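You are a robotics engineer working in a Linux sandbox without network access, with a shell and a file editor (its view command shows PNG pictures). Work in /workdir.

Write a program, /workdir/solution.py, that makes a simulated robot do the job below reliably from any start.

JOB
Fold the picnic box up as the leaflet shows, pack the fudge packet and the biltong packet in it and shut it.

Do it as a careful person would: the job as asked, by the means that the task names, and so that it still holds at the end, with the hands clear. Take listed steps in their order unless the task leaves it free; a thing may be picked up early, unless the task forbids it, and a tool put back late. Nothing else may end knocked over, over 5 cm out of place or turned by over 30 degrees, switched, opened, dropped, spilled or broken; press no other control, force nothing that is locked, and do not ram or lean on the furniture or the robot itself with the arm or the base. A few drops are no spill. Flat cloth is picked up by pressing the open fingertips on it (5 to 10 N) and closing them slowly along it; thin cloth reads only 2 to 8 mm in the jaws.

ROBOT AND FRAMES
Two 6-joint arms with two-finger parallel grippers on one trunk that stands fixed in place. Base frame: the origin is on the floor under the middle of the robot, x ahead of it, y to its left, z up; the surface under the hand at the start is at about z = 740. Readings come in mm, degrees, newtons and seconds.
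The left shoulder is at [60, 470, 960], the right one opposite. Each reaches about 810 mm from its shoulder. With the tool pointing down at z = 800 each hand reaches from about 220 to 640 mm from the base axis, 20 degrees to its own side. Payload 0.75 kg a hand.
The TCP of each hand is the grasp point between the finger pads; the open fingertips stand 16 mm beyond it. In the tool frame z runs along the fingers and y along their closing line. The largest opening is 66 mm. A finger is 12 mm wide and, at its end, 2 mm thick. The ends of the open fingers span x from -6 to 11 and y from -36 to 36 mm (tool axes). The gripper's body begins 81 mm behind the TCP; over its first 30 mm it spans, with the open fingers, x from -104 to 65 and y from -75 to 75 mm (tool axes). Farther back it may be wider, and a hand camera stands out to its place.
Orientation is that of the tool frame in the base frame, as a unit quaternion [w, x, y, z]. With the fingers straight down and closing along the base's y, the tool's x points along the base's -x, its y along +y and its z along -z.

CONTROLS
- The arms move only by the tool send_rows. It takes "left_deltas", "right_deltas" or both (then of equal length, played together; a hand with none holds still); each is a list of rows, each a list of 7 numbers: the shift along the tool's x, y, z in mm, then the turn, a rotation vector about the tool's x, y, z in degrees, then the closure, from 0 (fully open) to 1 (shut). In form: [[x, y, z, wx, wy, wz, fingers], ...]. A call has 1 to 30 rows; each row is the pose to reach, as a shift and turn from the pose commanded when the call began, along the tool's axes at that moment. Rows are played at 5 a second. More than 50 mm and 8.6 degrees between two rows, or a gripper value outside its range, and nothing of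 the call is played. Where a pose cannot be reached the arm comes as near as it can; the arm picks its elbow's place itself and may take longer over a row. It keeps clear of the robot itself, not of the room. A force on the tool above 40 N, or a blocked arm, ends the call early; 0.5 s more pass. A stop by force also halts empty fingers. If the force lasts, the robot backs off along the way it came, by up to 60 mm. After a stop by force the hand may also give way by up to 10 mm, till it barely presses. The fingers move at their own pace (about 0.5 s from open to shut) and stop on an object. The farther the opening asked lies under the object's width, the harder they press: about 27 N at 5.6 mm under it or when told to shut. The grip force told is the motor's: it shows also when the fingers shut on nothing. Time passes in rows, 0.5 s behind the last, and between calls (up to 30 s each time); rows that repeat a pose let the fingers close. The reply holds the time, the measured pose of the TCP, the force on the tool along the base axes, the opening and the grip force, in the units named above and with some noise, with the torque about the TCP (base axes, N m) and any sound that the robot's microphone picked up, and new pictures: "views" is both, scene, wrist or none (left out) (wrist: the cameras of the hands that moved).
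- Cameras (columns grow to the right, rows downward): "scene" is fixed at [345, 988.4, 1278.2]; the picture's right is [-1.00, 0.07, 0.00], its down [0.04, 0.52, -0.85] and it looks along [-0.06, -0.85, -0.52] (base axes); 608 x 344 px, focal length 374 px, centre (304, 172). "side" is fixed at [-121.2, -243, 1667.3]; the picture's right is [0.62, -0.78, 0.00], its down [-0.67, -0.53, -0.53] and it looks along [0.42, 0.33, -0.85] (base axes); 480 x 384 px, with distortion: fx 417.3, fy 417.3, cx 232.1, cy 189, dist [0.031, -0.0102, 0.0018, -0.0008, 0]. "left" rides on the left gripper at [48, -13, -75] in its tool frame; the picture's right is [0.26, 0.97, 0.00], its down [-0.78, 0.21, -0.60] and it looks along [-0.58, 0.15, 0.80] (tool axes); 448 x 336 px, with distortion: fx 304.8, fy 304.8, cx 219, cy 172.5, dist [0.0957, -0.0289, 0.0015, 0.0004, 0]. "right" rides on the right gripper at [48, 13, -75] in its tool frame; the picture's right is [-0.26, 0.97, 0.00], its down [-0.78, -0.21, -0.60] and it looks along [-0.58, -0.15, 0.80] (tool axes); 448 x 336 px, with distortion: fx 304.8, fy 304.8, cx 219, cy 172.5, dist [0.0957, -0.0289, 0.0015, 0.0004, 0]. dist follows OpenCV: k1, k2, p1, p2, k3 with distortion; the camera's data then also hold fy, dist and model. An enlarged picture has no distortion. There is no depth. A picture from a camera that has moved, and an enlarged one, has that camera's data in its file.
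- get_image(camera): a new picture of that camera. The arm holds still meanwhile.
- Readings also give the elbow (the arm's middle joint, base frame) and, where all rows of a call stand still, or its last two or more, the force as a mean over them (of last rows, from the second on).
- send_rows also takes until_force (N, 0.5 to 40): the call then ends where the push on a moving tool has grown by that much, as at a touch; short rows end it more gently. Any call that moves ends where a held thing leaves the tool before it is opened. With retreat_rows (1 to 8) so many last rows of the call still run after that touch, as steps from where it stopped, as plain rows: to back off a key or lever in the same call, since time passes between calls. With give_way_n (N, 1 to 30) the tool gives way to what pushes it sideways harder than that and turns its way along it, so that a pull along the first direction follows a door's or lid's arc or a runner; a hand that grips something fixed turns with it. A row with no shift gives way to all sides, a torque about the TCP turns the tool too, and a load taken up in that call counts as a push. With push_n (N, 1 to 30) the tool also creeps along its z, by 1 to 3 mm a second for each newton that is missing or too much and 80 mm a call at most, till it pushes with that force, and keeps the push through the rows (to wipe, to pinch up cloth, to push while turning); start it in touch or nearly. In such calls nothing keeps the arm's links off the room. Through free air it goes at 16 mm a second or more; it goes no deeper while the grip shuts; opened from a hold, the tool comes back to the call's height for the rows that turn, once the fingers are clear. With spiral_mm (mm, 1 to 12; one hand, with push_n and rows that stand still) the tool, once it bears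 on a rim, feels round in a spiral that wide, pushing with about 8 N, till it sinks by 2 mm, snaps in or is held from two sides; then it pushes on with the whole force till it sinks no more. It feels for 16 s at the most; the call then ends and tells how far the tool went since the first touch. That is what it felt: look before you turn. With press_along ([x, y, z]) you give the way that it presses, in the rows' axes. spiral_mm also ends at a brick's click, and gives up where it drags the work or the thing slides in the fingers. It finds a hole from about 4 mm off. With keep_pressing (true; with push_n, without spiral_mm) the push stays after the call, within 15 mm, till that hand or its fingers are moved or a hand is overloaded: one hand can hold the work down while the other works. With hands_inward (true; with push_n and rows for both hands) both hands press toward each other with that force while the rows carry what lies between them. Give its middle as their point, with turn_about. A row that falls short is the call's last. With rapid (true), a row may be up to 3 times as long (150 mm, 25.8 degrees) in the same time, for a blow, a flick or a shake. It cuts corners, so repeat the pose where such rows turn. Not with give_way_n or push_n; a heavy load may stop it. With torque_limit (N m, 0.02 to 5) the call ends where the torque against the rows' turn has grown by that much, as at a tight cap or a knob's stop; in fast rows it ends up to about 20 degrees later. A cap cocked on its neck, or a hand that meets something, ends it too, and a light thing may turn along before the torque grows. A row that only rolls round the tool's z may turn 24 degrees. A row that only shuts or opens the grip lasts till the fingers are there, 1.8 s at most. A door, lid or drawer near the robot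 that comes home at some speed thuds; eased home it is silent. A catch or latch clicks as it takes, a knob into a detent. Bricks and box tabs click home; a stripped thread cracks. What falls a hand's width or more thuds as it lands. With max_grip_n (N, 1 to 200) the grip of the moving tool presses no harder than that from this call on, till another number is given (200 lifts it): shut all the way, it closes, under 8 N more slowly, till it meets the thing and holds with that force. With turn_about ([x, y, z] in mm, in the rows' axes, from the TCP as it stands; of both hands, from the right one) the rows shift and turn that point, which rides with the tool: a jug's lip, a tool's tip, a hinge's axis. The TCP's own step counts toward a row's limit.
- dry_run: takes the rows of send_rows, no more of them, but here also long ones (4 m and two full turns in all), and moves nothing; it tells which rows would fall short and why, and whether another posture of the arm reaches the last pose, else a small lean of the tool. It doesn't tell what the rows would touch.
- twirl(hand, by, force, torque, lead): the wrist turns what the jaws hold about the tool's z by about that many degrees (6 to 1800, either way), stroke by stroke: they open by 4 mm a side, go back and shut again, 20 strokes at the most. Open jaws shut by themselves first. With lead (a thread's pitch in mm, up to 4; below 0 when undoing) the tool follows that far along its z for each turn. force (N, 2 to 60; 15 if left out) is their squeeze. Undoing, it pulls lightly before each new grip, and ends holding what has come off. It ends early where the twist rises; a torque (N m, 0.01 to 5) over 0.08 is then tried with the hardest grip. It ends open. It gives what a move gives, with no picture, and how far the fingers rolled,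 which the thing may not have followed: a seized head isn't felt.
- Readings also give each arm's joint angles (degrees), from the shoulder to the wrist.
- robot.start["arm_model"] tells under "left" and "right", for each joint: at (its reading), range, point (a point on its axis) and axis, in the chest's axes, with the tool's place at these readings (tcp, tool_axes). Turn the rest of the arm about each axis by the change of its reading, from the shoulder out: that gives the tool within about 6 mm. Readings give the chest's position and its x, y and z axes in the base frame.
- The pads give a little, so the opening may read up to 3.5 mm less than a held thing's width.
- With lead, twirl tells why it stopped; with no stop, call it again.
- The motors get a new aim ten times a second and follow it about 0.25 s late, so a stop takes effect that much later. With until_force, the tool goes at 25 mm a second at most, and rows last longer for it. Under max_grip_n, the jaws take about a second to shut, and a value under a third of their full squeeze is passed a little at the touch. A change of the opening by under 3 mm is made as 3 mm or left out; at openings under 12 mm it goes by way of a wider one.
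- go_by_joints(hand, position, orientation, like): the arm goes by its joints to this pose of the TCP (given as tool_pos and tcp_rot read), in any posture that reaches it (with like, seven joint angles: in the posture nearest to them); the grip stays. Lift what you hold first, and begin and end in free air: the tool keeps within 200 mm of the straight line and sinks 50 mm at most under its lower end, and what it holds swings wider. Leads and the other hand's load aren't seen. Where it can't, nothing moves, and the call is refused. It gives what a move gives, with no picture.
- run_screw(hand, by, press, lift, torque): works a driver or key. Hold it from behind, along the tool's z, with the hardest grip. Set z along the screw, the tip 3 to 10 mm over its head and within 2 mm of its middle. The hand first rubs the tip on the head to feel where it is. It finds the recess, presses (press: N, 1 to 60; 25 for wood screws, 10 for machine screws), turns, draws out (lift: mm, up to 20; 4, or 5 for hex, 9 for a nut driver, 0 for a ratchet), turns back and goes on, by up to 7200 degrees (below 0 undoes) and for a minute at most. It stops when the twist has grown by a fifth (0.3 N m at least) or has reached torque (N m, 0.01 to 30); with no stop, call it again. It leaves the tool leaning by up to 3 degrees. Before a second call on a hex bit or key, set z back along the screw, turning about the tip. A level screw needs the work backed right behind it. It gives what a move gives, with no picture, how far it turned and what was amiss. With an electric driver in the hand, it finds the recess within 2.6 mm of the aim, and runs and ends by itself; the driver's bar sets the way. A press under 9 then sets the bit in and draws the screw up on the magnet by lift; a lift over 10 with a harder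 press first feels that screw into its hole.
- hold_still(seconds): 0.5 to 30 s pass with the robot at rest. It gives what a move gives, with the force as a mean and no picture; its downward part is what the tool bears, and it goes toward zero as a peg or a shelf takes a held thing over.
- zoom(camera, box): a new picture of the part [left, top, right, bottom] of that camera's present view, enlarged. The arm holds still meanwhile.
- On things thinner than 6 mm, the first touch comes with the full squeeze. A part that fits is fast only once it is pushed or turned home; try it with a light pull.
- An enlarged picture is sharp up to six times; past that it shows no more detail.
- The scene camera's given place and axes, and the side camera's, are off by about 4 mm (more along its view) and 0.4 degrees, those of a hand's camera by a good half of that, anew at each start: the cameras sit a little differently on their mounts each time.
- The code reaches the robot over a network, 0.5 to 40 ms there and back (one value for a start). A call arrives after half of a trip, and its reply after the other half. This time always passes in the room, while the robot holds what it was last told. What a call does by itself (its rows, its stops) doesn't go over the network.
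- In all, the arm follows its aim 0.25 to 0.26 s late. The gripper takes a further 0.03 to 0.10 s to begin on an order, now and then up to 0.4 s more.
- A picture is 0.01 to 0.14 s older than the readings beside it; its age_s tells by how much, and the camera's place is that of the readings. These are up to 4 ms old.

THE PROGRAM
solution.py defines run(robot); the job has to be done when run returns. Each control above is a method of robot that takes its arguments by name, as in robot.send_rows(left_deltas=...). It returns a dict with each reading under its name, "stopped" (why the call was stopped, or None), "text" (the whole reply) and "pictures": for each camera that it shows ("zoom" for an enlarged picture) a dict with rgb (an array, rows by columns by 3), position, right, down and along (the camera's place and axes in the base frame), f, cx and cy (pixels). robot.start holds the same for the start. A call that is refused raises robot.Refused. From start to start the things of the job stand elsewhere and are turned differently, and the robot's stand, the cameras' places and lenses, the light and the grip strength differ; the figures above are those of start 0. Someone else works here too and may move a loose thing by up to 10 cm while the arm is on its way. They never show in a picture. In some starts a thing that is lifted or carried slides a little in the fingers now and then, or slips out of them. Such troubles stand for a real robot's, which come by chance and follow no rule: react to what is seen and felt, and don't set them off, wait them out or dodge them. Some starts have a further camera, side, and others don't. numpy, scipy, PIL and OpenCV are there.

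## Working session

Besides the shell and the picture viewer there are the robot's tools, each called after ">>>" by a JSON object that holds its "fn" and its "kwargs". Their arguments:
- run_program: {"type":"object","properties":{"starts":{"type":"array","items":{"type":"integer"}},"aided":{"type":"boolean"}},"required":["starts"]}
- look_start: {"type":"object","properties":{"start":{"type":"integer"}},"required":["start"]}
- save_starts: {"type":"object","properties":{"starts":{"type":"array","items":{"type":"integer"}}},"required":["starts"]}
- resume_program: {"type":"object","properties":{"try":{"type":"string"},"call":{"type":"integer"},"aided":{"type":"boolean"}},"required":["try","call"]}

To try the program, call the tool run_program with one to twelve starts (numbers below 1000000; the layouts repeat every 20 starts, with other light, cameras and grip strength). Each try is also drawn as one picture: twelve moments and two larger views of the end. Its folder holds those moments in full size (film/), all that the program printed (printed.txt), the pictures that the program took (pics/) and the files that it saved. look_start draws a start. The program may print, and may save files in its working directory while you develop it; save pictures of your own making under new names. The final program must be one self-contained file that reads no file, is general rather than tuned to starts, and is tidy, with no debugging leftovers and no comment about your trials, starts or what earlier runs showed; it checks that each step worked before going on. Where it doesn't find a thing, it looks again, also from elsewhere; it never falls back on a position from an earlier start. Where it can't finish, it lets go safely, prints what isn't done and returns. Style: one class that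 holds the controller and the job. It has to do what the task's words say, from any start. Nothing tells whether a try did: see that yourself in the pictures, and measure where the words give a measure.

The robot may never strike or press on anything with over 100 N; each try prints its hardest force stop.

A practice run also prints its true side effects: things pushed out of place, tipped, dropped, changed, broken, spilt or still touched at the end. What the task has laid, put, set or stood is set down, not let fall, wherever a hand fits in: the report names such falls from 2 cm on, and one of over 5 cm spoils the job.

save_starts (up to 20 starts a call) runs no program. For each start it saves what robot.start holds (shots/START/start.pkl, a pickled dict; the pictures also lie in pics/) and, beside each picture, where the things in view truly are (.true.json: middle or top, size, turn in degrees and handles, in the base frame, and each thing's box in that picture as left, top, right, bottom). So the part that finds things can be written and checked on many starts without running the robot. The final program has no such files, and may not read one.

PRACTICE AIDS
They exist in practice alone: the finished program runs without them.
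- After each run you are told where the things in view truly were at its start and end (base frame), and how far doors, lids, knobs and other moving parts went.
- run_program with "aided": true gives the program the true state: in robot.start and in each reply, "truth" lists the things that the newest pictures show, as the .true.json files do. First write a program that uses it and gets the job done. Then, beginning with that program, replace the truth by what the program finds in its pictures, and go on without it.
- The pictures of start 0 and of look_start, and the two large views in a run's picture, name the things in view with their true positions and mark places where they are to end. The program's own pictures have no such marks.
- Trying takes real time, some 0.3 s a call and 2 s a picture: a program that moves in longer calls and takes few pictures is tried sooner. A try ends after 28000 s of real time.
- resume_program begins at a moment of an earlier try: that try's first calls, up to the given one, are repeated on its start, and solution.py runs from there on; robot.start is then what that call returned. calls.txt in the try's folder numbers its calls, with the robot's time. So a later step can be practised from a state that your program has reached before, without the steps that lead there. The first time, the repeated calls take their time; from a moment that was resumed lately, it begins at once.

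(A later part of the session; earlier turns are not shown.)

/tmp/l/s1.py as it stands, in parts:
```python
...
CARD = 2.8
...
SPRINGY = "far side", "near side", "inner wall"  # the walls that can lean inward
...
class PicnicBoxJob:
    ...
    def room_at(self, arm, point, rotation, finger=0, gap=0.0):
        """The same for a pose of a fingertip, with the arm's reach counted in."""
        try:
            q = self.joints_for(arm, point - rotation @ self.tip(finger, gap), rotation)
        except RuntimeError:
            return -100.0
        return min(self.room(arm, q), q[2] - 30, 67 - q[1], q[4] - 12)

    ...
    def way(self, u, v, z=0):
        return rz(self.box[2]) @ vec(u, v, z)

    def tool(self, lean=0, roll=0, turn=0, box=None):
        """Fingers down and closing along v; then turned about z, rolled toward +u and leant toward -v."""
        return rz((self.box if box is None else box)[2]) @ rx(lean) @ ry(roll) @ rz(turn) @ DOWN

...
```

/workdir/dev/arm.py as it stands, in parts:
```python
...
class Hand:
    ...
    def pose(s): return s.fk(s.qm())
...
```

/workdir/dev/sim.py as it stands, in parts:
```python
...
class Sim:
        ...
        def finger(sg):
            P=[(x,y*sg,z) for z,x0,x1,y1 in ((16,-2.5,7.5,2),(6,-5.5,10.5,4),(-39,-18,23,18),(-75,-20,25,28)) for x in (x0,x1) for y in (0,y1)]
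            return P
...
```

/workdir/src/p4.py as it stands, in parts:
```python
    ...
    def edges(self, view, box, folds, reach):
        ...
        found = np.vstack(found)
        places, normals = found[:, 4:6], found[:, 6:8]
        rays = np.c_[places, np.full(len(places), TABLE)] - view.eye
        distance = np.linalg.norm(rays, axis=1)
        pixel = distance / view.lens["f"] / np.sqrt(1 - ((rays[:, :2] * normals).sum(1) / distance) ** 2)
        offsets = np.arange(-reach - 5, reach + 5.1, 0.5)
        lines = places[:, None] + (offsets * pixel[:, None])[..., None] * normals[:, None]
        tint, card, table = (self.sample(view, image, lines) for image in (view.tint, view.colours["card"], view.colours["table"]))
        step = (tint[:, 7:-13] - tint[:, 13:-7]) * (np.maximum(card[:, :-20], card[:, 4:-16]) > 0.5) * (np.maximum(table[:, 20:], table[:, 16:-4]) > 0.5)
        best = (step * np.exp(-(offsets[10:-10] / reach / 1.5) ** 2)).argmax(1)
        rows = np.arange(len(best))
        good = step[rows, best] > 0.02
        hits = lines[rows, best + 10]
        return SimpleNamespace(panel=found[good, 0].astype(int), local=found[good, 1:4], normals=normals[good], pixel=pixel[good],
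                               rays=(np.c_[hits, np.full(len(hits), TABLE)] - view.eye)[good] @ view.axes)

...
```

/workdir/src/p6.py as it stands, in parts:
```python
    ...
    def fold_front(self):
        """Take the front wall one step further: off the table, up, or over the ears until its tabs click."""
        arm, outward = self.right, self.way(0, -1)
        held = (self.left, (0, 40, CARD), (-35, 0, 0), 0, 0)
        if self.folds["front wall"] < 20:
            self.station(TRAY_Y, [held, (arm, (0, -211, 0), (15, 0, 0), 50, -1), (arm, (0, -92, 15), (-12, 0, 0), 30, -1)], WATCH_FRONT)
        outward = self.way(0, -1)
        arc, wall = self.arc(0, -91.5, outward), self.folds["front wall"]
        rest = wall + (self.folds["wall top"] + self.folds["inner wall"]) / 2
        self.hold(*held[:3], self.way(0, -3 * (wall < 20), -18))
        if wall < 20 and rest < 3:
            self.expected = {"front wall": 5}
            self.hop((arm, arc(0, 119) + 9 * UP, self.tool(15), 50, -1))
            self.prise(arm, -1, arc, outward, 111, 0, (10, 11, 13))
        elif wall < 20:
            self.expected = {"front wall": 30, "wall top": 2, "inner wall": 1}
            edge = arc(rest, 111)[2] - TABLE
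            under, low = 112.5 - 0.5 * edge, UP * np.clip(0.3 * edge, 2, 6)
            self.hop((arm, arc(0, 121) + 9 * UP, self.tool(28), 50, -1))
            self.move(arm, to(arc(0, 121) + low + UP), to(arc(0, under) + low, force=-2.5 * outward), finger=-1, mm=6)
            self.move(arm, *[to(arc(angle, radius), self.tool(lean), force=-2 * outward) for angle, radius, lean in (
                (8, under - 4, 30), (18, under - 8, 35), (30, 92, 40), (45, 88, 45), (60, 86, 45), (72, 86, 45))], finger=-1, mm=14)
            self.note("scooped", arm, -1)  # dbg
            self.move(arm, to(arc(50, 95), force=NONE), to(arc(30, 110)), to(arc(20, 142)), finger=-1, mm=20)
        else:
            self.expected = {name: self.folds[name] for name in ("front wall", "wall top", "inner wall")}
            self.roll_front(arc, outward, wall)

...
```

```bash
cd /workdir && sed -n 251,446p src/p6.py; cat src/p7.py
```

```text
        self.note("up", arm, 1)  # dbg
        self.expected = {"front wall": 32, "wall top": 30, "inner wall": 30}
        spans = ((-32, 58, 3, 93, 3, 0), (-26, 56, 10, 93, 4, 1), (-20, 52, 18, 90, 3, 1), (-14, 47, 26, 85, 2, 1), (-11, 42, 33, 79, 1, 1),
                 (-9, 36, 39, 71, 1, 2), (-7, 30, 43, 62, 1, 2), (-6, 25, 45, 54, 1, 3), (-5, 21, 45, 46, 1, 4), (-4, 18, 43, 37, 1, 4),
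                 (-3, 16, 39, 29, 1, 3), (-2, 15, 34, 23, 2, 2), (-2, 15, 29, 18, 3, 1), (-2, 15, 25, 15.5, 3, 0))
        for part in (spans[first:5], spans[5:8], spans[8:11], spans[11:]):
            part = [(-2 if first else v, *others) for v, *others in part]
            self.move(arm, *[to(inside(v, z), self.tool(atan2(far_z - z, far_v - v)), min(WIDEST, math.hypot(far_v - v, far_z - z)), -push * outward - press * UP)
                             for v, z, far_v, far_z, push, press in part], finger=-1)
            self.note("roll", arm, -1)  # dbg
        for _ in range(4):
            if not self.clicked:
                self.seat_tabs(inside, outward)
        if self.clicked:
            self.folds, self.expected = self.folds | LOCKED, {}
        self.play((arm, self.still(arm, 2, 26 if self.clicked else 44)))
        self.rise(arm)

    def seat_tabs(self, inside, outward):
        """Pinch the inner wall low down against the front wall, letting it rise over the floor, and press its tabs into their slots."""
        arm, z = self.right, 15
        self.move(arm, *[to(inside(v, z), self.tool(lean), gap, -2 * outward) for v, lean, gap in ((-5.9, -6, 28.6), (-9.8, -12, 32.2))], finger=-1)
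        for _ in range(2):
            high = self.tip_error(arm, 1)[2] + z - 15
            self.note("seat", arm, 1, high)  # dbg
            if high > 2.5:
                z -= min(high - 1, 6)
                self.move(arm, to(inside(-9.8, z)), finger=-1)
        self.move(arm, *[to(inside(-9.8 + 9.8 * share, z + (15 - z) * share), self.tool(12 * share - 12), gap, lift * UP - 2 * outward) for share, gap, lift in (
            (0, 22, 2), (0.1, 18, 3), (0.25, 14, 4), (0.4, 11, 4), (0.6, 7.5, 4), (0.8, 7.5, 4), (1, 7.5, 4), (1, 7.5, 4))], finger=-1)
        self.note("pinch", arm, -1)  # dbg
        if self.reading["right_finger_gap"] < 13:
            self.expected = {"front wall": 85, "wall top": 78, "inner wall": 95}
            for press in (12, 20):
                if not self.clicked:
                    self.move(arm, to(inside(3.4, 13), self.tool(), force=-2 * outward - press * UP))
                    self.note("pressed", arm, 0, press, self.clicked)  # dbg
        self.move(arm, to(force=-2 * outward), to(gap=24), newtons=8)

    def locked(self):
        return self.clicked and self.folds["front wall"] > 80

    def lid_edge_height(self):
        return self.panels(self.box, self.folds)[-1][:, 2].min() - TABLE

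    def grip_flap(self):
        """Take the lid by its flap: from above if that stands up, else by getting a finger under it. Tells the flap's angle."""
        arm, outward, arc = self.left, self.way(0, 1), self.arc(0, 144.7, self.way(0, 1))
        wall, lid, flap = (self.folds[name] for name in ("back wall", "lid", "flap"))
        if flap > 30:
            point, rotation = self.flap_pose(wall, lid, flap)[:2]
            self.hop((arm, point - 45 * rotation[:, 2], rotation, 36, 0))
            self.move(arm, to(point), mm=10)
            self.play((arm, self.still(arm, 4, 0)))
        else:
            rest = 1.24 * wall + lid + 0.2 * flap
            self.hop((arm, arc(0, 225) + 9 * UP, self.tool(-15), 50, 1))
            if rest < 5:
                self.prise(arm, 1, arc, outward, 216.8, 0, (5, 6, 6, 7))
                rest = 5
            self.move(arm, to(arc(0, 229) + 3 * UP, self.tool(-28)), to(arc(0, 217 - 98 * sin(min(rest, 12))) + 2 * UP, force=-1.5 * outward),
                      finger=1, mm=8)
            self.move(arm, *[to(arc(angle, radius), self.tool(lean), force=NONE) for angle, radius, lean in (
                (8, 208, -35), (14, 204, -42), (24, 198, -48), (36, 190, -52)) if angle > min(rest, 30)], finger=1, mm=14)
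            self.move(arm, *[to(arc(36, 190), gap=gap) for gap in (38, 26, 14, 4, 0, 0, 0)], finger=1)
        self.note("flap gripped", arm, 0)  # dbg
        self.check_grip(arm, 1, 8, "the flap")
        return flap if flap > 30 else 0

    def flap_pose(self, wall, lid, flap, pull=0):
        """The waypoint at which the fingers, holding the flap, set these three folds."""
        slope = wall + lid + flap
        return to(self.on_lid(wall, lid, 173.4) + 16 * self.way(0, cos(slope), sin(slope)), self.tool(slope - 90),
                  force=pull * self.way(0, cos(wall + lid), sin(wall + lid)))

    def take_flap(self):
        """Press the floor on the table with one hand and take the flap with the other. Tells the flap's angle."""
        held = (self.right, (0, 58, CARD), (33, 0, 0), 0, 0)
        self.station(WING_Y, [held, (self.left, (0, 370, 0), (-15, 0, 0), 50, 1)], WATCH_LID)
        self.expected = {"back wall": 11, "lid": 10, "flap": 65}
        self.hold(*held[:3], -18 * UP)
        return self.grip_flap()

    def leave_flap(self):
        self.check_grip(self.left, 1, 10, "the flap")
        self.move(self.left, self.flap_pose(25, 10, 66))
        self.play((self.left, self.still(self.left, 2, 33)))
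        point, rotation = self.tip_pose(self.left)
        self.move(self.left, to(point - 55 * rotation[:, 2]))

    def fold_back(self):
        """Stand the back wall up by pulling at the flap, and on the way down bend the flap in."""
        arm, pose, flap = self.left, self.flap_pose, self.take_flap()
        self.move(arm, *[pose(wall, lid, share * flap, pull) for wall, lid, share, pull in (
            (0, 37, 0.8, 0), (10, 32, 0.6, 4), (25, 22, 0.4, 5), (45, 10, 0.2, 4), (70, 4, 0, 3), (90, 0, 0, 2))], mm=22)
        self.call("hold_still", seconds=1)
        self.note("back up", arm, 0)  # dbg
        self.move(arm, pose(60, 5, 35), pose(35, 8, 75), pose(12, 5, 105), pose(8, 4, 130))
        self.call("hold_still", seconds=2)
        self.note("flap", arm, 0)  # dbg
        self.move(arm, pose(20, 6, 95))
        self.leave_flap()
        self.creased.add("back wall")

    def lift_lid(self):
        """Bend the lid up by its flap, so that a finger fits under it afterwards."""
        flap = self.take_flap()
        self.move(self.left, *[self.flap_pose(wall, lid, min(flap, 116 - wall - lid)) for wall, lid in ((5, 15), (15, 25), (30, 26), (42, 24))])
        self.call("hold_still", seconds=1)
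        self.note("lid lifted", self.left, 0)  # dbg
        self.leave_flap()

    def fold_wing(self, k):
        """One hand presses the lid flat while the other folds a wing."""
        name, held = f"{FAR_NEAR[k]} wing", (self.right, (0, 205, CARD), (37, 0, -90), 0, 0)
        poses = self.roomy(WING_Y, [[held, (self.left, (132.7 * k, 245, 0), (0, roll * k, 90), 50 if k > 0 else 62, -k)] for roll in ROLLS[k]])
        self.station(WING_Y, poses, WATCH_LID)
        angles, gap = poses[1][2:4]
        self.note("roll", angles)  # dbg
        wall, lid = self.folds["back wall"], self.folds["lid"]
        self.expected = {"back wall": 10, "lid": 7}
        self.hop((self.right, self.on_lid(wall, lid, 60, -22), self.tool(37, 0, -90), 0, 0))
        self.move(self.right, *[to(self.on_lid(wall * s, lid * s, 60, -CARD / 2)) for s in np.linspace(1, 0, 6)], to(force=self.way(4 * k, 0, -22)), mm=12)
        self.fold_over(name, self.left, k, (82.2 * k, 245), 44.5, self.tool(*angles), gap, 164)
        self.rise(self.left)

    def raise_lid(self):
        """Swing the lid up and over until it stands ajar, while the other hand backs the front wall."""
        arm, wall, lid = self.left, self.folds["back wall"], self.folds["lid"]
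        self.hop((self.right, self.at(0, -108, 30), self.tool(45), 0, 0))
        self.move(self.right, to(self.at(0, -95, 30)), mm=6)
        edge = self.on_lid(wall, lid, 173.4, CARD / 2)
        path = [(max(angle, wall), max(bend, lid), along, lean) for angle, bend, along, lean in (
            (28, 12, 150, -60), (45, 10, 130, -70), (62, 12, 95, -70), (76, 14, 60, -66), (84, 16, 46, -62)) if angle > min(wall, 80)]
        if wall + lid < 40:
            drop = min(45, edge[2] - TABLE - 3)
            self.hop((arm, edge + self.way(0, 30, -drop), self.tool(-42), 0, 0))
            self.move(arm, to(edge + self.way(0, -0.42 * drop, -drop)), mm=10)
            path.insert(0, (wall, lid, 169 - 0.42 * drop, -48))
        else:
            point = self.on_lid(wall, lid, path[0][2], 4)
            self.hop((arm, point + self.way(0, 30 + max(0, (edge - point) @ self.way(0, 1))), self.tool(path[0][3]), 0, 0))
            self.move(arm, to(point), mm=12)
        self.folds |= {"back wall": 80, "lid": 20}
        self.expected = {"back wall": 20, "lid": 20, "flap": 65}
        self.move(arm, *[to(self.on_lid(angle, bend, along, 2.5), self.tool(lean)) for angle, bend, along, lean in path], mm=20)
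        self.note("lid up", arm, 0)  # dbg
        self.move(arm, *[to(self.on_lid(angle, np.clip(lid, bend, 62), 44, 2), self.tool(lean), gap, self.way(0, -push))
                         for angle, bend, gap, lean, push in (
            (86, 18, 14, -60, 1), (88, 20, 28, -60, 1), (89, 23, 42, -60, 1.5), (90, 26, 54, -60, 1.5), (90, 30, 63, -59, 2),
            (91, 35, 63, -59, 2), (91, 40, 63, -59, 2), (91, 45, 63, -59, 2), (91, 50, 62, -56, 2), (91, 55, 62, -53, 2),
            (91, 59, 61, -51, 2), (91, 62, 61, -49, 2), (91, 62, 61, -49, 0))], finger=-1)
        self.note("ajar", arm, -1)  # dbg

    def tuck_flap(self):
        """One finger lowers the lid while the other bends the flap back and leads it in behind the front wall."""
        arm = self.right
        lid = lambda angle, along=132: self.on_lid(90, angle, along, CARD / 2)
        flap = lambda angle, bend, along: (self.on_lid(90, angle, 173.4) + along * self.way(0, -sin(angle + bend), cos(angle + bend))
                                           + CARD / 2 * self.way(0, cos(angle + bend), sin(angle + bend)))

        def span(pairs, force=NONE):
            aims = [(back, (back - front) @ self.way(0, 1), (back - front)[2]) for back, front in pairs]
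            self.move(arm, *[to(back, self.tool(atan2(up, ahead)), min(WIDEST, math.hypot(up, ahead)), force) for back, ahead, up in aims], finger=1)

        self.move(arm, to(self.at(0, -135, 34)), to(self.at(0, -145, 110), self.tool(30)))
        self.move(arm, to(self.at(0, -58, 190), self.tool(5), WIDEST), to(lid(44, 142), self.tool(-5)), finger=1)
        span([(lid(angle, 142), flap(angle, 40, 31)) for angle in (48, 52, 55, 58, 60, 61, 61)])
        self.note("on lid", arm, 1)  # dbg
        self.move(self.left, to(force=self.way(0, -2)))
        span([(lid(first, along), flap(second, bend, reach)) for first, along, second, bend, reach in (
            (61, 142, 61, 48, 31), (61, 142, 61.5, 58, 31), (61, 141, 62, 68, 31), (61, 140, 62.5, 78, 31), (61.5, 138, 63, 88, 31),
            (62, 136, 64, 98, 32), (62.5, 134, 65, 107, 33), (63, 132, 66, 115, 34), (64, 132, 67, 123, 35), (65, 132, 68, 127, 35))])
        self.note("flap bent", arm, 1)  # dbg
        span([(lid(angle), self.at(0, v, z)) for angle, v, z in ((68, -60, 79), (72, -62, 72), (75, -64, 66), (77, -66, 63), (79, -69, 62), (81, -73, 61))])
        self.note("flap in", arm, 1)  # dbg
        self.move(self.left, to(force=NONE))
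        span([(lid(angle), self.at(0, v, z)) for angle, v, z in ((82, -80, 63), (83, -88, 64), (84, -96, 64), (86, -103, 63), (88, -104, 60))])
        span([(lid(91.5), lid(91, 196))] * 3, -3 * UP)
        self.note("lid pressed", arm, 1)  # dbg
        if self.tip_error(arm, 1)[2] < 4:
            self.creased.add("lid")

    def shut(self):
        return "lid" in self.creased and self.folds["back wall"] + self.folds["lid"] > 174

    def shut_lid(self):
        self.creased.discard("lid")
        self.look(WATCH_BOX)
        self.station(PACKING_Y, [(self.right, (0, -95, 30), (45, 0, 0), 0, 0), (self.left, (0, 340, 20), (-42, 0, 0), 0, 0)], WATCH_BOX)
        self.raise_lid()
        self.tuck_flap()
        self.expected = {"back wall": 89, "lid": 91, "flap": 88}
        point = self.tip_pose(self.left)[0]
        self.move(self.left, to(point + self.way(0, 40, 40)), to(point + self.way(0, 80, 120)))

    # ---- The packets ----

    def grips(self, pose, pitch, roll, spare):
        """The tool's rotations, each with the last joint's angle, at which the hand has room to take a packet."""
        point = vec(*pose[:2], TABLE + 6)
        rotations = [rz(pose[2] + flip) @ ry(pitch) @ rx(roll) @ DOWN for flip in (0, 180)]
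        return [(self.row(self.right, point, rotation, 0)[0][5], rotation) for rotation in rotations
                if all(self.room_at(self.right, point + z * UP, rotation) > spare for z in (0, 70))]

    def grasp_for(self, pick, put, spare=2):
        """The tool's rotations, leaning as little as can be, that take a packet at one pose and set it down at another."""
        for pitch, roll in sorted(product((0, 12, -12, 24, -24), (0, 6, -6, 12, -12)), key=lambda o: abs(o[0]) + 3 * abs(o[1])):
            pairs = product(self.grips(pick, pitch, roll, 3), self.grips(put, pitch, 0, spare))
            for (first, taking), (last, setting) in sorted(pairs, key=lambda pair: abs(pair[0][0] - pair[1][0])):
                if abs(first - last) < 170 and np.trace(taking.T @ setting) > -0.7:
                    return taking, setting
        return None

    @staticmethod
    def overlap(pose, size, other, other_size):
        """Whether two rectangles on the table, each given by its pose and size, overlap."""
        rectangles = [(tuple(p[:2].tolist()), tuple(float(side) for side in s[:2]), float(p[2])) for p, s in ((pose, size), (other, other_size))]
        return cv2.rotatedRectangleIntersection(*rectangles)[0] != cv2.INTERSECT_NONE

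    def crowds(self, name, pose, other, span=96):
        """Whether the other packet, at that pose, leaves fingers of this span no room round this one."""
        other_size = next(size for key, size in PACKETS.items() if key != name)
        return self.overlap(pose, (PACKETS[name][0] + 16, span), other, other_size)

    def carry(self, name, put, floor, height):
        """Pick a packet up, carry it this high and set it down at a pose, on a floor this high."""
        arm, width = self.right, PACKETS[name][1]
        for _ in range(4):
            aimed = self.packets[name]
            rotations = self.grasp_for(aimed, put)
            if not rotations:
                raise RuntimeError(f"the {name} packet is out of reach")
            self.hop((arm, vec(*aimed[:2], TABLE + 60), rotations[0], WIDEST, 0))
            self.play((arm, self.still(arm)), views="wrist")
            view = self.view_of(arm, self.reading["pictures"][arm.name])
            if not self.find_packet(name, [view], 40):
                self.seek_packet(name)
            elif norm(self.packets[name] - aimed) < 8:
                break
        else:
            raise RuntimeError(f"the {name} packet is not under the hand")
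        pick, low = self.packets[name], TABLE + 6 + 30 * abs(rotations[0][2, 1])
        self.move(arm, to(vec(*pick[:2], low + 28), rz(pick[2] - aimed[2]) @ rotations[0]), mm=10)
        self.settle(arm)
        self.move(arm, to(vec(*pick[:2], low)), mm=8, until_force=12)
        self.play((arm, self.still(arm, 8, 0)), max_grip_n=PACKET_GRIP)
        self.note("gripped", arm, 0)  # dbg
        self.landing = low
        for step in (partial(self.move, arm, to(vec(*pick[:2], low + height), force=UP), mm=15),
                     partial(self.move, arm, to(vec(*put[:2], low + height), rotations[1]), mm=20), partial(self.settle, arm),
                     partial(self.move, arm, to(vec(*put[:2], low + floor + 24)), mm=10)):
            self.check_grip(arm, width - 6, width + 10, f"the {name} packet")
            step()
        self.check_grip(arm, width - 6, width + 10, f"the {name} packet")
        self.note("carried", arm, 0)  # dbg
        self.move(arm, to(vec(*put[:2], low + floor + 6)), to(vec(*put[:2], low + floor - 1), force=NONE), mm=8, until_force=14)
        self.note("set down", arm, 0)  # dbg
        self.packets[name], self.landing = put, None
        self.play((arm, self.still(arm, 3, width + 10)))
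        self.move(arm, to(vec(*put[:2], TABLE + 90)), mm=15, max_grip_n=200)

    def cornered(self, name):
        return not self.grasp_for(self.packets[name], vec(390, PACKING_Y, 90))

    def draw_clear(self, name):
        """A packet lies too near the shelf or the leaflets for a grasp: draw it off by a light touch on its top."""
        arm, top = self.right, vec(*self.packets[name][:2], TABLE + PACKETS[name][2])
        way = vec(np.sign(350 - top[0]), 0, 0)
        rotations = [ry(lean) @ rz(turn) @ DOWN for lean in (0, 8, -8, 16, -16, 24, -24) for turn in (0, 180, 90, -90)]
        rotation = max(rotations, key=lambda turned: min(8, *(self.room_at(arm, top + shift, turned) for shift in (NONE, 70 * UP, 40 * way))))
        self.hop((arm, top + 12 * UP, rotation, 0, 0))
        self.move(arm, to(top), to(force=-4 * UP), to(force=2 * way - 4 * UP), to(top + 40 * way), mm=5, newtons=2)
        self.note("drawn", arm, 0)  # dbg
        self.move(arm, to(force=NONE), to(top + 40 * way + 12 * UP), mm=6, newtons=3)

    def in_the_way(self):
        return [name for name, pose in self.packets.items() if self.packet_corners(name, pose)[0][:, 1].max() > PARKING_Y]

    def parking_spots(self, name, other, slack=0):
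        """The free places for a packet beyond the box's working area that the hand can serve, the nearest first."""
        blank = cv2.minAreaRect(((np.vstack(self.panels(self.box, self.folds)) - self.at(0, 0, 0)) @ rz(self.box[2]))[:, :2].astype(np.float32))
        blank_pose, pose, spots = vec(*self.at(*blank[0], 0)[:2], self.box[2] + blank[2]), self.packets[name], []
        for x, y, yaw in product(range(240, 520, 10), range(0, 160, 8), (0, 90)):
            half = np.abs(rz(yaw) @ PACKETS[name]) / 2
            spot = vec(x, PARKING_Y - half[1] - 9 - y, yaw)
            if (self.edge_x + 8 < x - half[0] and x + half[0] < self.leaflet_x - 15 - slack and spot[1] - half[1] > self.end_y - 6
                    and not self.crowds(name, spot, other, 96 + 2 * slack) and not self.overlap(spot, PACKETS[name] + 16, blank_pose, blank[1])):
                spots.append(spot)
        spots.sort(key=lambda spot: norm(spot[:2] - pose[:2]) + 40 * abs(sin(spot[2] - pose[2])) + 2 * max(0, 290 - spot[0]))
        return (spot for spot in spots[:80] if self.grasp_for(pose, spot, 9) and self.grasp_for(spot, vec(390, PACKING_Y, 90)))

    def park(self):
        """Move a packet out of the box's working area, or make room for one, so that the other can still follow."""
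        blocking = self.in_the_way()
        for name in filter(self.cornered, blocking):
            return self.draw_clear(name)
        for slack, name in [*product((10, 0), blocking), *product((10,), set(PACKETS) - set(blocking))]:
            other = next(key for key in PACKETS if key != name)
            for spot in islice(self.parking_spots(name, self.packets[other]), 20):
                if other not in blocking or next(self.parking_spots(other, spot, slack), None) is not None:
                    return self.carry(name, spot, 0, 30)
        raise RuntimeError("there is no room to put a packet aside")

    def place_for(self, name):
        return vec(*self.at(PACKET_PLACES[name], 0, 0)[:2], self.box[2] + 90)

    def packed(self, name):
        """Whether a packet lies in the box, clear of the walls and of the place of one that is still to come."""
        corners = (self.packet_corners(name, self.packets[name])[0] - self.at(0, 0, 0)) @ rz(self.box[2])
        waiting = list(PACKETS)[list(PACKETS).index(name) + 1:]
        return (np.abs(corners[:, :2]) < 74).all() and not any(self.crowds(key, self.place_for(key), self.packets[name], 62) for key in waiting)

    def pack(self, name):
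        if self.cornered(name):
            return self.draw_clear(name)
        self.look(WATCH_BOX)
        self.station(PACKING_Y, [(self.right, (u, 0, 9), (12, 0, -90), 0, 0) for u in PACKET_PLACES.values()], WATCH_BOX)
        self.carry(name, self.place_for(name), CARD, 68)

    # ---- The job ----

    def back_off(self):
        """Set down what is carried, let go and lift both hands clear."""
        for arm in self.arms:
            self.relax(arm)
        for step in [partial(self.let_go, arm) for arm in self.arms] + [partial(self.rise, arm) for arm in self.arms]:
            for _ in range(2):
                try:
                    step()
                    break
                except RuntimeError as error:
                    self.note("trouble", "backing off: " + str(error))  # dbg
                    for arm in self.arms:
                        self.relax(arm)
        self.landing = None

    def let_go(self, arm):
        point, rotation = self.tip_pose(arm)
        gap, picked = self.reading[arm.name + "_finger_gap"], arm is self.right and self.landing
        carrying = picked and gap > 35 and self.reading["right_grasp_force"] > 1.5
        if picked or point[2] < self.free_height() - 8:
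            arm.gap = gap - 6 * bool(carrying)
            self.move(arm, to(vec(*point[:2], self.landing + CARD) if carrying else point + 3 * UP), mm=6)
            self.play((arm, self.still(arm, 2, min(WIDEST, self.reading[arm.name + "_finger_gap"] + 14))))
            self.move(arm, to(self.tip_pose(arm)[0] - 30 * rotation[:, 2]), mm=10, max_grip_n=200)

    def achieve(self, look, done, attempt, tries=4):
        """Look, and make attempts at a step for as long as it is not seen to be done."""
        trouble = "it does not stay as it should"
        for remaining in range(tries, -1, -1):
            look()
            if done():
                return
            try:
                if remaining:
                    attempt()
            except RuntimeError as error:
                self.note("trouble", str(error))  # dbg
                trouble = str(error)
                self.back_off()
        raise RuntimeError(trouble)

    def steps(self):
        """The steps of the job, in the leaflet's order: a name, how to look, whether it is done, one attempt, and how many."""
        tray, front, lid, box = (partial(self.look, watch) for watch in (WATCH_TRAY, WATCH_FRONT, WATCH_LID, WATCH_SHUT))
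        folded = lambda name, angle: lambda: self.folds[name] > angle
        creased = lambda name, angle: lambda: name in self.creased and self.folds[name] > angle
        clear = "clear the working area", lambda: [self.seek_packet(name) for name in PACKETS], lambda: not self.in_the_way(), self.park, 8
        return [
            clear,
            ("bring the blank into reach", tray, lambda: len(self.surveys) > 1, self.recalibrate, 3),
            ("raise the far side", tray, folded("far side", 65), partial(self.fold_side, 1, 140), 5),
            *[(f"fold the {FAR_NEAR[k]} side", tray, creased(f"{FAR_NEAR[k]} side", 80), partial(self.fold_side, k, 162), 5) for k in (-1, 1)],
            *[(f"fold the {FAR_NEAR[k]} {name} ear", tray, creased(f"{FAR_NEAR[k]} {name} ear", 80), partial(self.fold_ear, k, end), 4)
              for k in (1, -1) for name, end in (("front", -1), ("back", 1))],
            clear,
            ("roll the front wall over the ears", front, self.locked, self.fold_front, 12),
            ("fold the back wall and the flap", lid, creased("back wall", -5), self.fold_back, 5),
            clear,
            *[(f"fold the {FAR_NEAR[k]} wing", lid, creased(f"{FAR_NEAR[k]} wing", 89), partial(self.fold_wing, k), 5) for k in (1, -1)],
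            ("lift the lid off the table", lid, lambda: self.lid_edge_height() > 20, self.lift_lid, 3),
            *[(f"pack the {name} packet", partial(self.seek_packet, name), partial(self.packed, name), partial(self.pack, name), 5) for name in PACKETS],
            ("shut the lid", box, self.shut, self.shut_lid, 4),
        ]

    def recalibrate(self):
        """Draw the blank to where it is folded, and calibrate once more there."""
        self.station(TRAY_Y, self.side_poses(1), WATCH_TRAY)
        if not self.calibrate(self.close_ups()):
            raise RuntimeError("the pictures of the blank do not agree")

    def run(self):
        steps = self.steps()
        try:
            for arm in self.arms:
                self.rezero(arm)
            self.survey()
            while steps:
                self.note("step", steps[0][0])  # dbg
                self.achieve(*steps[0][1:])
                del steps[0]
            print("The box is folded, packed and shut.")
        except RuntimeError as error:
            self.note("gave up", str(error))  # dbg
            print(f"Stopped: {error}. Not done: {', '.join(dict.fromkeys(step[0] for step in steps))}.")
            try:
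                self.back_off()
            except RuntimeError as error:
                print(f"The hands could not be lifted clear: {error}")


def run(robot):
    PicnicBoxJob(robot).run()
```

```bash
cd /workdir && cp -r src keep/src_060pre && cp solution.py keep/solution_pre_wrap.py && python3 - <<'E'
import glob
for f in sorted(glob.glob('src/p?.py')):
    for i,l in enumerate(open(f),1):
        l=l.rstrip('\n')
        if len(l)>120 and not l.endswith('# dbg'): print(f[-5:-3],i,len(l),end=' | ')
E
```

```text
p1 94 121 | p1 127 137 | p1 132 128 | p2 89 121 | p3 39 121 | p3 41 132 | p3 49 137 | p3 72 122 | p3 83 137 | p3 88 129 | p3 95 139 | p3 160 123 | p4 12 124 | p4 47 126 | p4 70 126 | p4 79 125 | p4 91 141 | p4 93 135 | p4 109 121 | p4 111 124 | p4 115 121 | p4 130 123 | p4 145 129 | p4 153 135 | p4 161 132 | p4 167 122 | p4 179 131 | p4 189 131 | p4 190 153 | p4 195 130 | p4 204 131 | p4 232 134 | p4 250 126 | p5 12 130 | p5 35 129 | p5 52 143 | p5 58 142 | p5 71 128 | p5 90 170 | p5 103 137 | p5 107 123 | p5 111 122 | p5 113 126 | p5 120 141 | p5 123 124 | p5 135 146 | p5 141 131 | p5 146 131 | p5 164 122 | p5 173 148 | p6 6 123 | p6 10 139 | p6 13 133 | p6 21 121 | p6 28 123 | p6 50 138 | p6 51 137 | p6 53 128 | p6 55 124 | p6 58 131 | p6 61 133 | p6 69 151 | p6 104 136 | p6 107 143 | p6 108 128 | p6 116 138 | p6 133 140 | p6 136 141 | p6 159 153 | p6 161 128 | p6 169 151 | p6 188 149 | p6 195 126 | p6 196 159 | p6 199 129 | p6 201 124 | p6 207 151 | p6 215 136 | p6 231 132 | p6 241 142 | p6 245 139 | p6 253 140 | p6 254 136 | p6 258 162 | p6 270 136 | p6 272 148 | p6 279 161 | p6 280 135 | p6 297 128 | p6 311 142 | p6 314 122 | p6 345 121 | p6 358 144 | p6 366 143 | p6 373 155 | p6 384 134 | p6 392 123 | p6 396 128 | p6 400 125 | p6 401 121 | p6 409 133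 | p6 414 149 | p6 422 132 | p6 423 134 | p6 425 156 | p6 428 143 | p6 440 136 | p7 11 123 | p7 12 128 | p7 22 145 | p7 55 126 | p7 61 128 | p7 75 142 | p7 82 122 | p7 86 144 | p7 91 130 | p7 92 145 | p7 94 125 | p7 95 127 | p7 116 144 | p7 122 121 | p7 169 127 | p7 170 121 | p7 173 139 | p7 178 143 | p7 179 135 | p7 185 137 | p7 187 153 | 
```

```bash
cd /workdir && cat > dev/wrap.py <<'E'
import tokenize,io,glob,sys,re
W=120
def toks(src):
    pre='class X:\n' if src.startswith('    ') else ''
    out=[]
    for t in tokenize.generate_tokens(io.StringIO(pre+src).readline):
        out.append((t.type,t.string,t.start[0]-bool(pre),t.start[1],t.end[0]-bool(pre),t.end[1]))
    return out
def cands(src,n):
    T=[t for t in toks(src) if t[0] not in (tokenize.NL,tokenize.INDENT,tokenize.DEDENT,tokenize.COMMENT)]
    stack=[];res=[]
    lines=src.split('\n')
    for i,t in enumerate(T):
        if t[2]==n and i and T[i-1][4]==n:
            p=T[i-1]; kind=None
            if t[1]=='for': kind=0
            elif t[1] in('if','else') : kind=1 if not (stack and stack[-1][3]) else 0.4
            elif t[1] in('or',): kind=1
            elif t[1] in('and',): kind=1.2
            elif p[1]==',' and t[1] not in ')]}': kind=0.8 if not (stack and stack[-1][3]) else 9
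            elif t[1] in('+','-','|','&') and t[3]>p[5] and p[1]!=',' and T[i+1][3]>t[5]: kind=1.6
            elif t[1] in('*','@','/') and t[3]>p[5] and p[1]!=',' and T[i+1][3]>t[5]: kind=2.4
            if kind is not None and stack:
                b=stack[-1]
                nxt=T[b[2]+1]
                ind=b[1]+1 if nxt[2]==b[0] else nxt[3]
                res.append((t[3],len(stack),kind,ind))
        if t[0]==tokenize.OP and t[1] in '([{': stack.append([t[2],t[3],i,False])
        elif t[0]==tokenize.OP and t[1] in ')]}': stack.pop()
        elif t[1]=='for' and stack: stack[-1][3]=True
    return res
for f in sorted(glob.glob('/workdir/src/p?.py')):
    src=open(f).read(); n=0
    while n<src.count('\n'):
        n+=1; L=src.split('\n'); l=L[n-1]
        if len(l)<=W or l.endswith('# dbg'): continue
        C=[c for c in cands(src,n) if c[0]-1<=W and c[0]-c[3]>8]
        if not C or l.lstrip().startswith(('#','"""')): print('MANUAL',f[-5:],n,l.strip()); continue
        def cost(c):
            rest=c[3]+len(l)-c[0]
            return c[1]*3+c[2]+(2.0 if rest>W else 0)+abs(c[0]-105)/60+(1 if len(l)-c[0]<12 else 0)+max(0,c[3]-60)/15
        c=min(C,key=cost)
        if c[3]>75: print('DEEP',f[-5:],n,l.strip())
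        L[n-1:n]=[l[:c[0]].rstrip(),' '*c[3]+l[c[0]:]]
        src='\n'.join(L)
    if 'write' in sys.argv: open(f,'w').write(src)
    else: open('/tmp/w_'+f[-5:],'w').write(src)
E
python3 dev/wrap.py | cut -c1-200
```

```text
MANUAL p3.py 75 """Play (arm, rows) pairs together. A stop raises, unless it is only that the fingers lost touch with the card."""
MANUAL p3.py 166 """The same, and then straight down to the pose. The first approach after a look checks that the box has stayed."""
MANUAL p4.py 48 """The function that gives a point of a panel's outer face from the panel's angle and the distance from its crease."""
MANUAL p4.py 114 """What an image of this view shows at places (x, y) of the table; 0 outside the picture and behind the shelf."""
DEEP p4.py 206 card[:, 4:-16]) > 0.5) * (np.maximum(table[:, 20:], table[:, 16:-4]) > 0.5)
MANUAL p5.py 95 return (-60, 105) if "ear" in name else (0, 125) if "wing" in name or name == "flap" else (0, 100) if name in SPRINGY else (-10, 92) if name == "lid" else (0, 92)
MANUAL p5.py 159 """Look at the box with both hands from two places; where it is not seen well, from others, and with all folds in doubt."""
MANUAL p6.py 6 A pose is an arm, a fingertip's place in the box frame, the tool's lean, roll and turn, the opening and the finger.
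DEEP p6.py 14 spare += [self.room_at(arm, point, self.tool(*angles, box), finger, gap)] + [point[0] - self.edge_x - 8] * (place[2] < 4)
MANUAL p6.py 31 """Of these lists of poses, the first that has room at some place of the box, or else the one that has the most."""
MANUAL p6.py 304 """Pinch the inner wall low down against the front wall, letting it rise over the floor, and press its tabs into their slots."""
MANUAL p6.py 334 """Take the lid by its flap: from above if that stands up, else by getting a finger under it. Tells the flap's angle."""
MANUAL p7.py 11 """The tool's rotations, leaning as little as can be, that take a packet at one pose and set it down at another."""
MANUAL p7.py 183 """The steps of the job, in the leaflet's order: a name, how to look, whether it is done, one attempt, and how many."""
```

```bash
cd /workdir && cat dev/ed.py && python3 - <<'E'
import re
def rep(f,a,b):
    p=f'/workdir/src/{f}.py'; s=open(p).read(); assert s.count(a)==1,(f,a,s.count(a)); open(p,'w').write(s.replace(a,b))
rep('p3','Play (arm, rows) pairs together. A stop raises, unless it is only that the fingers lost touch with the card.','Play (arm, rows) pairs together. A stop raises, unless the fingers only lost touch with the card.')
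rep('p3','The same, and then straight down to the pose. The first approach after a look checks that the box has stayed.','The same, then straight down to the pose. The first approach after a look checks that the box has stayed.')
rep('p4',"The function that gives a point of a panel's outer face from the panel's angle and the distance from its crease.","A point of a panel's outer face, as a function of the panel's angle and the distance from its crease.")
rep('p4',"What an image of this view shows at places (x, y) of the table; 0 outside the picture and behind the shelf.","What a view's image shows at places (x, y) of the table; 0 outside the picture and behind the shelf.")
rep('p4',"""        step = (tint[:, 7:-13] - tint[:, 13:-7]) * (np.maximum(card[:, :-20], card[:, 4:-16]) > 0.5) * (np.maximum(table[:, 20:], table[:, 16:-4]) > 0.5)
""","""        inside, outside = np.maximum(card[:, :-20], card[:, 4:-16]), np.maximum(table[:, 20:], table[:, 16:-4])
        step = (tint[:, 7:-13] - tint[:, 13:-7]) * (inside > 0.5) * (outside > 0.5)
""")
rep('p5',"""        return (-60, 105) if "ear" in name else (0, 125) if "wing" in name or name == "flap" else (0, 100) if name in SPRINGY else (-10, 92) if name == "lid" else (0, 92)
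""","""        if "ear" in name:
            return -60, 105
        if "wing" in name or name == "flap":
            return 0, 125
        if name in SPRINGY:
            return 0, 100
        return -10 if name == "lid" else 0, 92
""")
rep('p5',"Look at the box with both hands from two places; where it is not seen well, from others, and with all folds in doubt.","Look at the box with both hands from two places; if need be from others, and with all folds in doubt.")
rep('p6',"A pose is an arm, a fingertip's place in the box frame, the tool's lean, roll and turn, the opening and the finger.","A pose: an arm, a fingertip's place in the box frame, the tool's lean, roll and turn, the opening, the finger.")
rep('p6',"""            spare += [self.room_at(arm, point, self.tool(*angles, box), finger, gap)] + [point[0] - self.edge_x - 8] * (place[2] < 4)
""","""            spare.append(self.room_at(arm, point, self.tool(*angles, box), finger, gap))
            if place[2] < 4:
                spare.append(point[0] - self.edge_x - 8)
""")
rep('p6',"Of these lists of poses, the first that has room at some place of the box, or else the one that has the most.","Of these lists of poses, the first that has room at some place of the box, else the one with the most.")
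rep('p6',"Pinch the inner wall low down against the front wall, letting it rise over the floor, and press its tabs into their slots.","Pinch the inner wall against the front wall, letting it rise over the floor, and press its tabs home.")
rep('p6',"Take the lid by its flap: from above if that stands up, else by getting a finger under it. Tells the flap's angle.","Take the lid by its flap: from above if that stands up, else with a finger under it. Tells its angle.")
rep('p6','''        arm, outward = self.right, self.way(0, -1)
        held = (self.left, (0, 40, CARD), (-35, 0, 0), 0, 0)
''','''        arm, held = self.right, (self.left, (0, 40, CARD), (-35, 0, 0), 0, 0)
''')
rep('p7',"The tool's rotations, leaning as little as can be, that take a packet at one pose and set it down at another.","The tool's rotations, as upright as can be, that take a packet at one pose and set it down at another.")
rep('p7',"The steps of the job, in the leaflet's order: a name, how to look, whether it is done, one attempt, and how many.","The steps in the leaflet's order: a name, how to look, whether it is done, one attempt, and how many.")
E
python3 dev/wrap.py | cut -c1-200; for i in 1 2 3 4 5; do diff src/p$i.py /tmp/w_p$i.py | grep '^>' | cut -c3-; done
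```

```text
import glob
def rep(a,b,n=1):
    hits=[(f,open(f).read()) for f in sorted(glob.glob('/workdir/src/p?.py'))+['/workdir/dev/devjob.py']]
    c=sum(s.count(a) for f,s in hits); assert c==n,(c,a)
    for f,s in hits:
        if a in s: open(f,'w').write(s.replace(a,b))
def cut(a,b,new):
    "replace from a up to (not including) b"
    hits=[(f,s) for f in sorted(glob.glob('/workdir/src/p?.py'))+['/workdir/dev/devjob.py'] for s in [open(f).read()] if a in s]; assert len(hits)==1 and hits[0][1].count(a)==1,a
    f,s=hits[0]; i=s.index(a); j=s.index(b,i+1) if b else len(s); open(f,'w').write(s[:i]+new+s[j:])
FINGER = vec(*[(x, y, z) for z, xs, ys in ((17, (-4, 9), (32, 37)), (-40, (-20, 25), (32, 55))) for x in xs
               for y in ys])
LOCKED = {"far side": 90, "near side": 90, "far front ear": 90, "near front ear": 90, "front wall": 90,
          "wall top": 81, "inner wall": 99}
ROLLS = {1: (6, 4),
         -1: (6, 4, 2.5)}  # tilts of the jaws that keep one fingertip above the card while the other is on the table
        return min(self.from_shelf(self.hand_points(arm, q, False)) - KEEP_OUT, self.from_shelf(points) - 6,
                   leaflet - 6)
            shift, turn, widening, push = aim[0] - last[0], unrot(last[1].T
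                                                                  @ aim[1]), aim[2] - last[2], aim[3] - last[3]
            rows += [self.row(arm, last[0] + shift * s, last[1] @ rot(turn * s), last[2] + widening * s,
                              last[3] + push * s, finger)
        count = math.ceil(8 * max(max(1e-6, norm(b[0] - a[0]) / 40, norm(unrot(a[1].T @ b[1])) / 7.5)
                                  for a, b in zip(poses, poses[1:])))
                        [*(start[1].T @ (point + shift * s - start[0])).tolist(),
                         *unrot(start[1].T @ rotation @ rot(turn * s)).tolist(),
            reply = self.call("send_rows", **deltas,
                              **{key: value for key, value in options.items() if final or key != "views"})
                moves = [(arm, next((rows[done:] for mover, rows in moves if mover is arm), None) or self.still(arm))
                         for arm in self.arms]
            rows += [(*(start + way * s), *way, way[1] * outward, -way[0] * outward)
                     for s in np.arange(3, length - 2.9, 5)]
        greenish = (warm < -0.01) & (2 * warm
                                     + blue < -0.28) & (blue < -0.03) & (blue > -0.55) & (light > 70) & (light < 245)
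                             (light > 28) & (warm > 0.24) & (hue > 0.14) & (hue < np.where(lit, 0.45, 0.36))
                             & (blue > -0.62)
        colours = {name: cv2.morphologyEx(mask * free, cv2.MORPH_OPEN, np.ones((3, 3))).astype(np.float32)
                   for name, mask in colours.items()}
        view = SimpleNamespace(arm=arm, q=q, lens=picture, colours=colours,
                               tint=(sharp[..., 0] - sharp[..., 1]) / (sharp.sum(2) + 40))
        hidden = self.shadow(view.eye,
                             vec((SHELF_FRONT + 3, 0, SHELF_BOTTOM), (SHELF_FRONT + 3, 0, SHELF_TOP)))[:, 0].max()
        return (self.edge_x
                + 6 < places[..., 0]) & (places[..., 0] < self.leaflet_x) & (places[..., 1] > self.end_y + 6)
            cv2.fillConvexPoly(mask, cv2.convexHull(np.round((outline - corner) / cell * 16).astype(np.int32)),
                               1, shift=4)
        shapes = [[[self.shadow(view.eye, solid) for solid in solids(guess + (0, 0, turn))] for turn in turns]
                  for view in views]
            scores = scores + np.array([cv2.matchTemplate(seen, self.paint(shape, corner, size,
                                                                           cell).astype(np.float32), cv2.TM_CCORR)
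        return guess + [(weights * a).sum()
                        for a in (offsets[near[2]], offsets[near[1]], np.asarray(turns)[near[0]])], scores.max()
        covered = self.paint([self.shadow(view.eye, panel) for panel in self.panels(box, folds)], corner,
                             (1200, 1200), 1)
            free = [covered[tuple(np.clip(places + normals * d - corner + 0.5, 0, 1199).astype(int).T[::-1])] == 0
                    for d in (3, 7)]
        tint, card, table = (self.sample(view, image, lines)
                             for image in (view.tint, view.colours["card"], view.colours["table"]))
        return SimpleNamespace(panel=found[good, 0].astype(int), local=found[good, 1:4], normals=normals[good],
                               pixel=pixel[good],
            moved = [SimpleNamespace(**{**vars(view), "eye": view.eye + x[:3], "axes": rot(x[3:6]) @ view.axes})
                     for view in views]
        return SimpleNamespace(views=moved, box=pose, folds=angles, information=information,
                               agreeing=int((np.abs(left) < 1.5).sum()),
        rough, area = self.match([view], "card", lambda pose: self.panels(pose, self.folds), box, 70,
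                                 np.arange(-9, 10, 3), 4)
            views += self.snap(*[(arm, vec(*point) + (0, shift, 0), turn @ DOWN)
                                 for arm, (point, turn) in zip(self.arms, poses)])
        while all(sum(sight.view.arm is arm for sight in sights) >= 2
                  for arm in self.arms) and len(sights) >= 0.55 * len(views):
        self.box, area = self.match(views, "card", lambda pose: self.panels(pose, self.folds), vec(340, 140, 0),
                                    240, np.arange(-60, 61, 4), 6)
        table, white, ground = (sum(self.sample(view, view.colours[name], places) for view in views)
                                for name in ("table", "white", "ground"))
        pose, area = self.match(views, name, solid, self.packets.get(name, vec(360, -100, 0)), reach,
                                np.arange(-90, 90, 10), 4)
        seen = [cv2.erode(np.maximum(image, 0), None) * self.on_table(places) - cv2.erode(np.maximum(-image, 0), None)
                for image in seen]
            return sum(9 * (image * self.paint([self.shadow(view.eye, panel) for panel in panels], corner,
                                               shape, 3)).sum()
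            folds = {name: angle + share * (self.expected.get(name, angle) - angle)
                     for name, angle in self.folds.items()}
                folds = max(({**folds, name: angle} for angle in (folds[name], *range(*self.fold_range(name), 5))),
                            key=score)
            spread = [0.01] * 6 + [6, 6, 2] + [5 if name in self.expected else 2 if abs(angle) > 2 else 0.5
                                               for name, angle in folds.items()]
                fit.cost = sum(sum(self.mismatch(view, fit.box, fit.folds, 1))
                               for view in views) + self.surprise(fit.folds)
                box = self.match(views, "card", lambda pose: self.panels(pose, folds), self.box, reach,
                                 np.arange(-8, 9) * (1 + reach / 90), 4)[0]
                self.folds, self.expected = {name: np.clip(angle, *self.fold_range(name))
                                             for name, angle in fit.folds.items()}, {}
                missing = self.mismatch(self.view_of(arm, self.reading["pictures"][arm.name]), self.box,
                                        self.folds, 4)[0]
        if not self.find_packet(name, self.snap((self.right, vec(np.clip(self.packets[name][0], 290, 420), y, 980),
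                                                 rx(45) @ rz(-90) @ DOWN)), 160):
```

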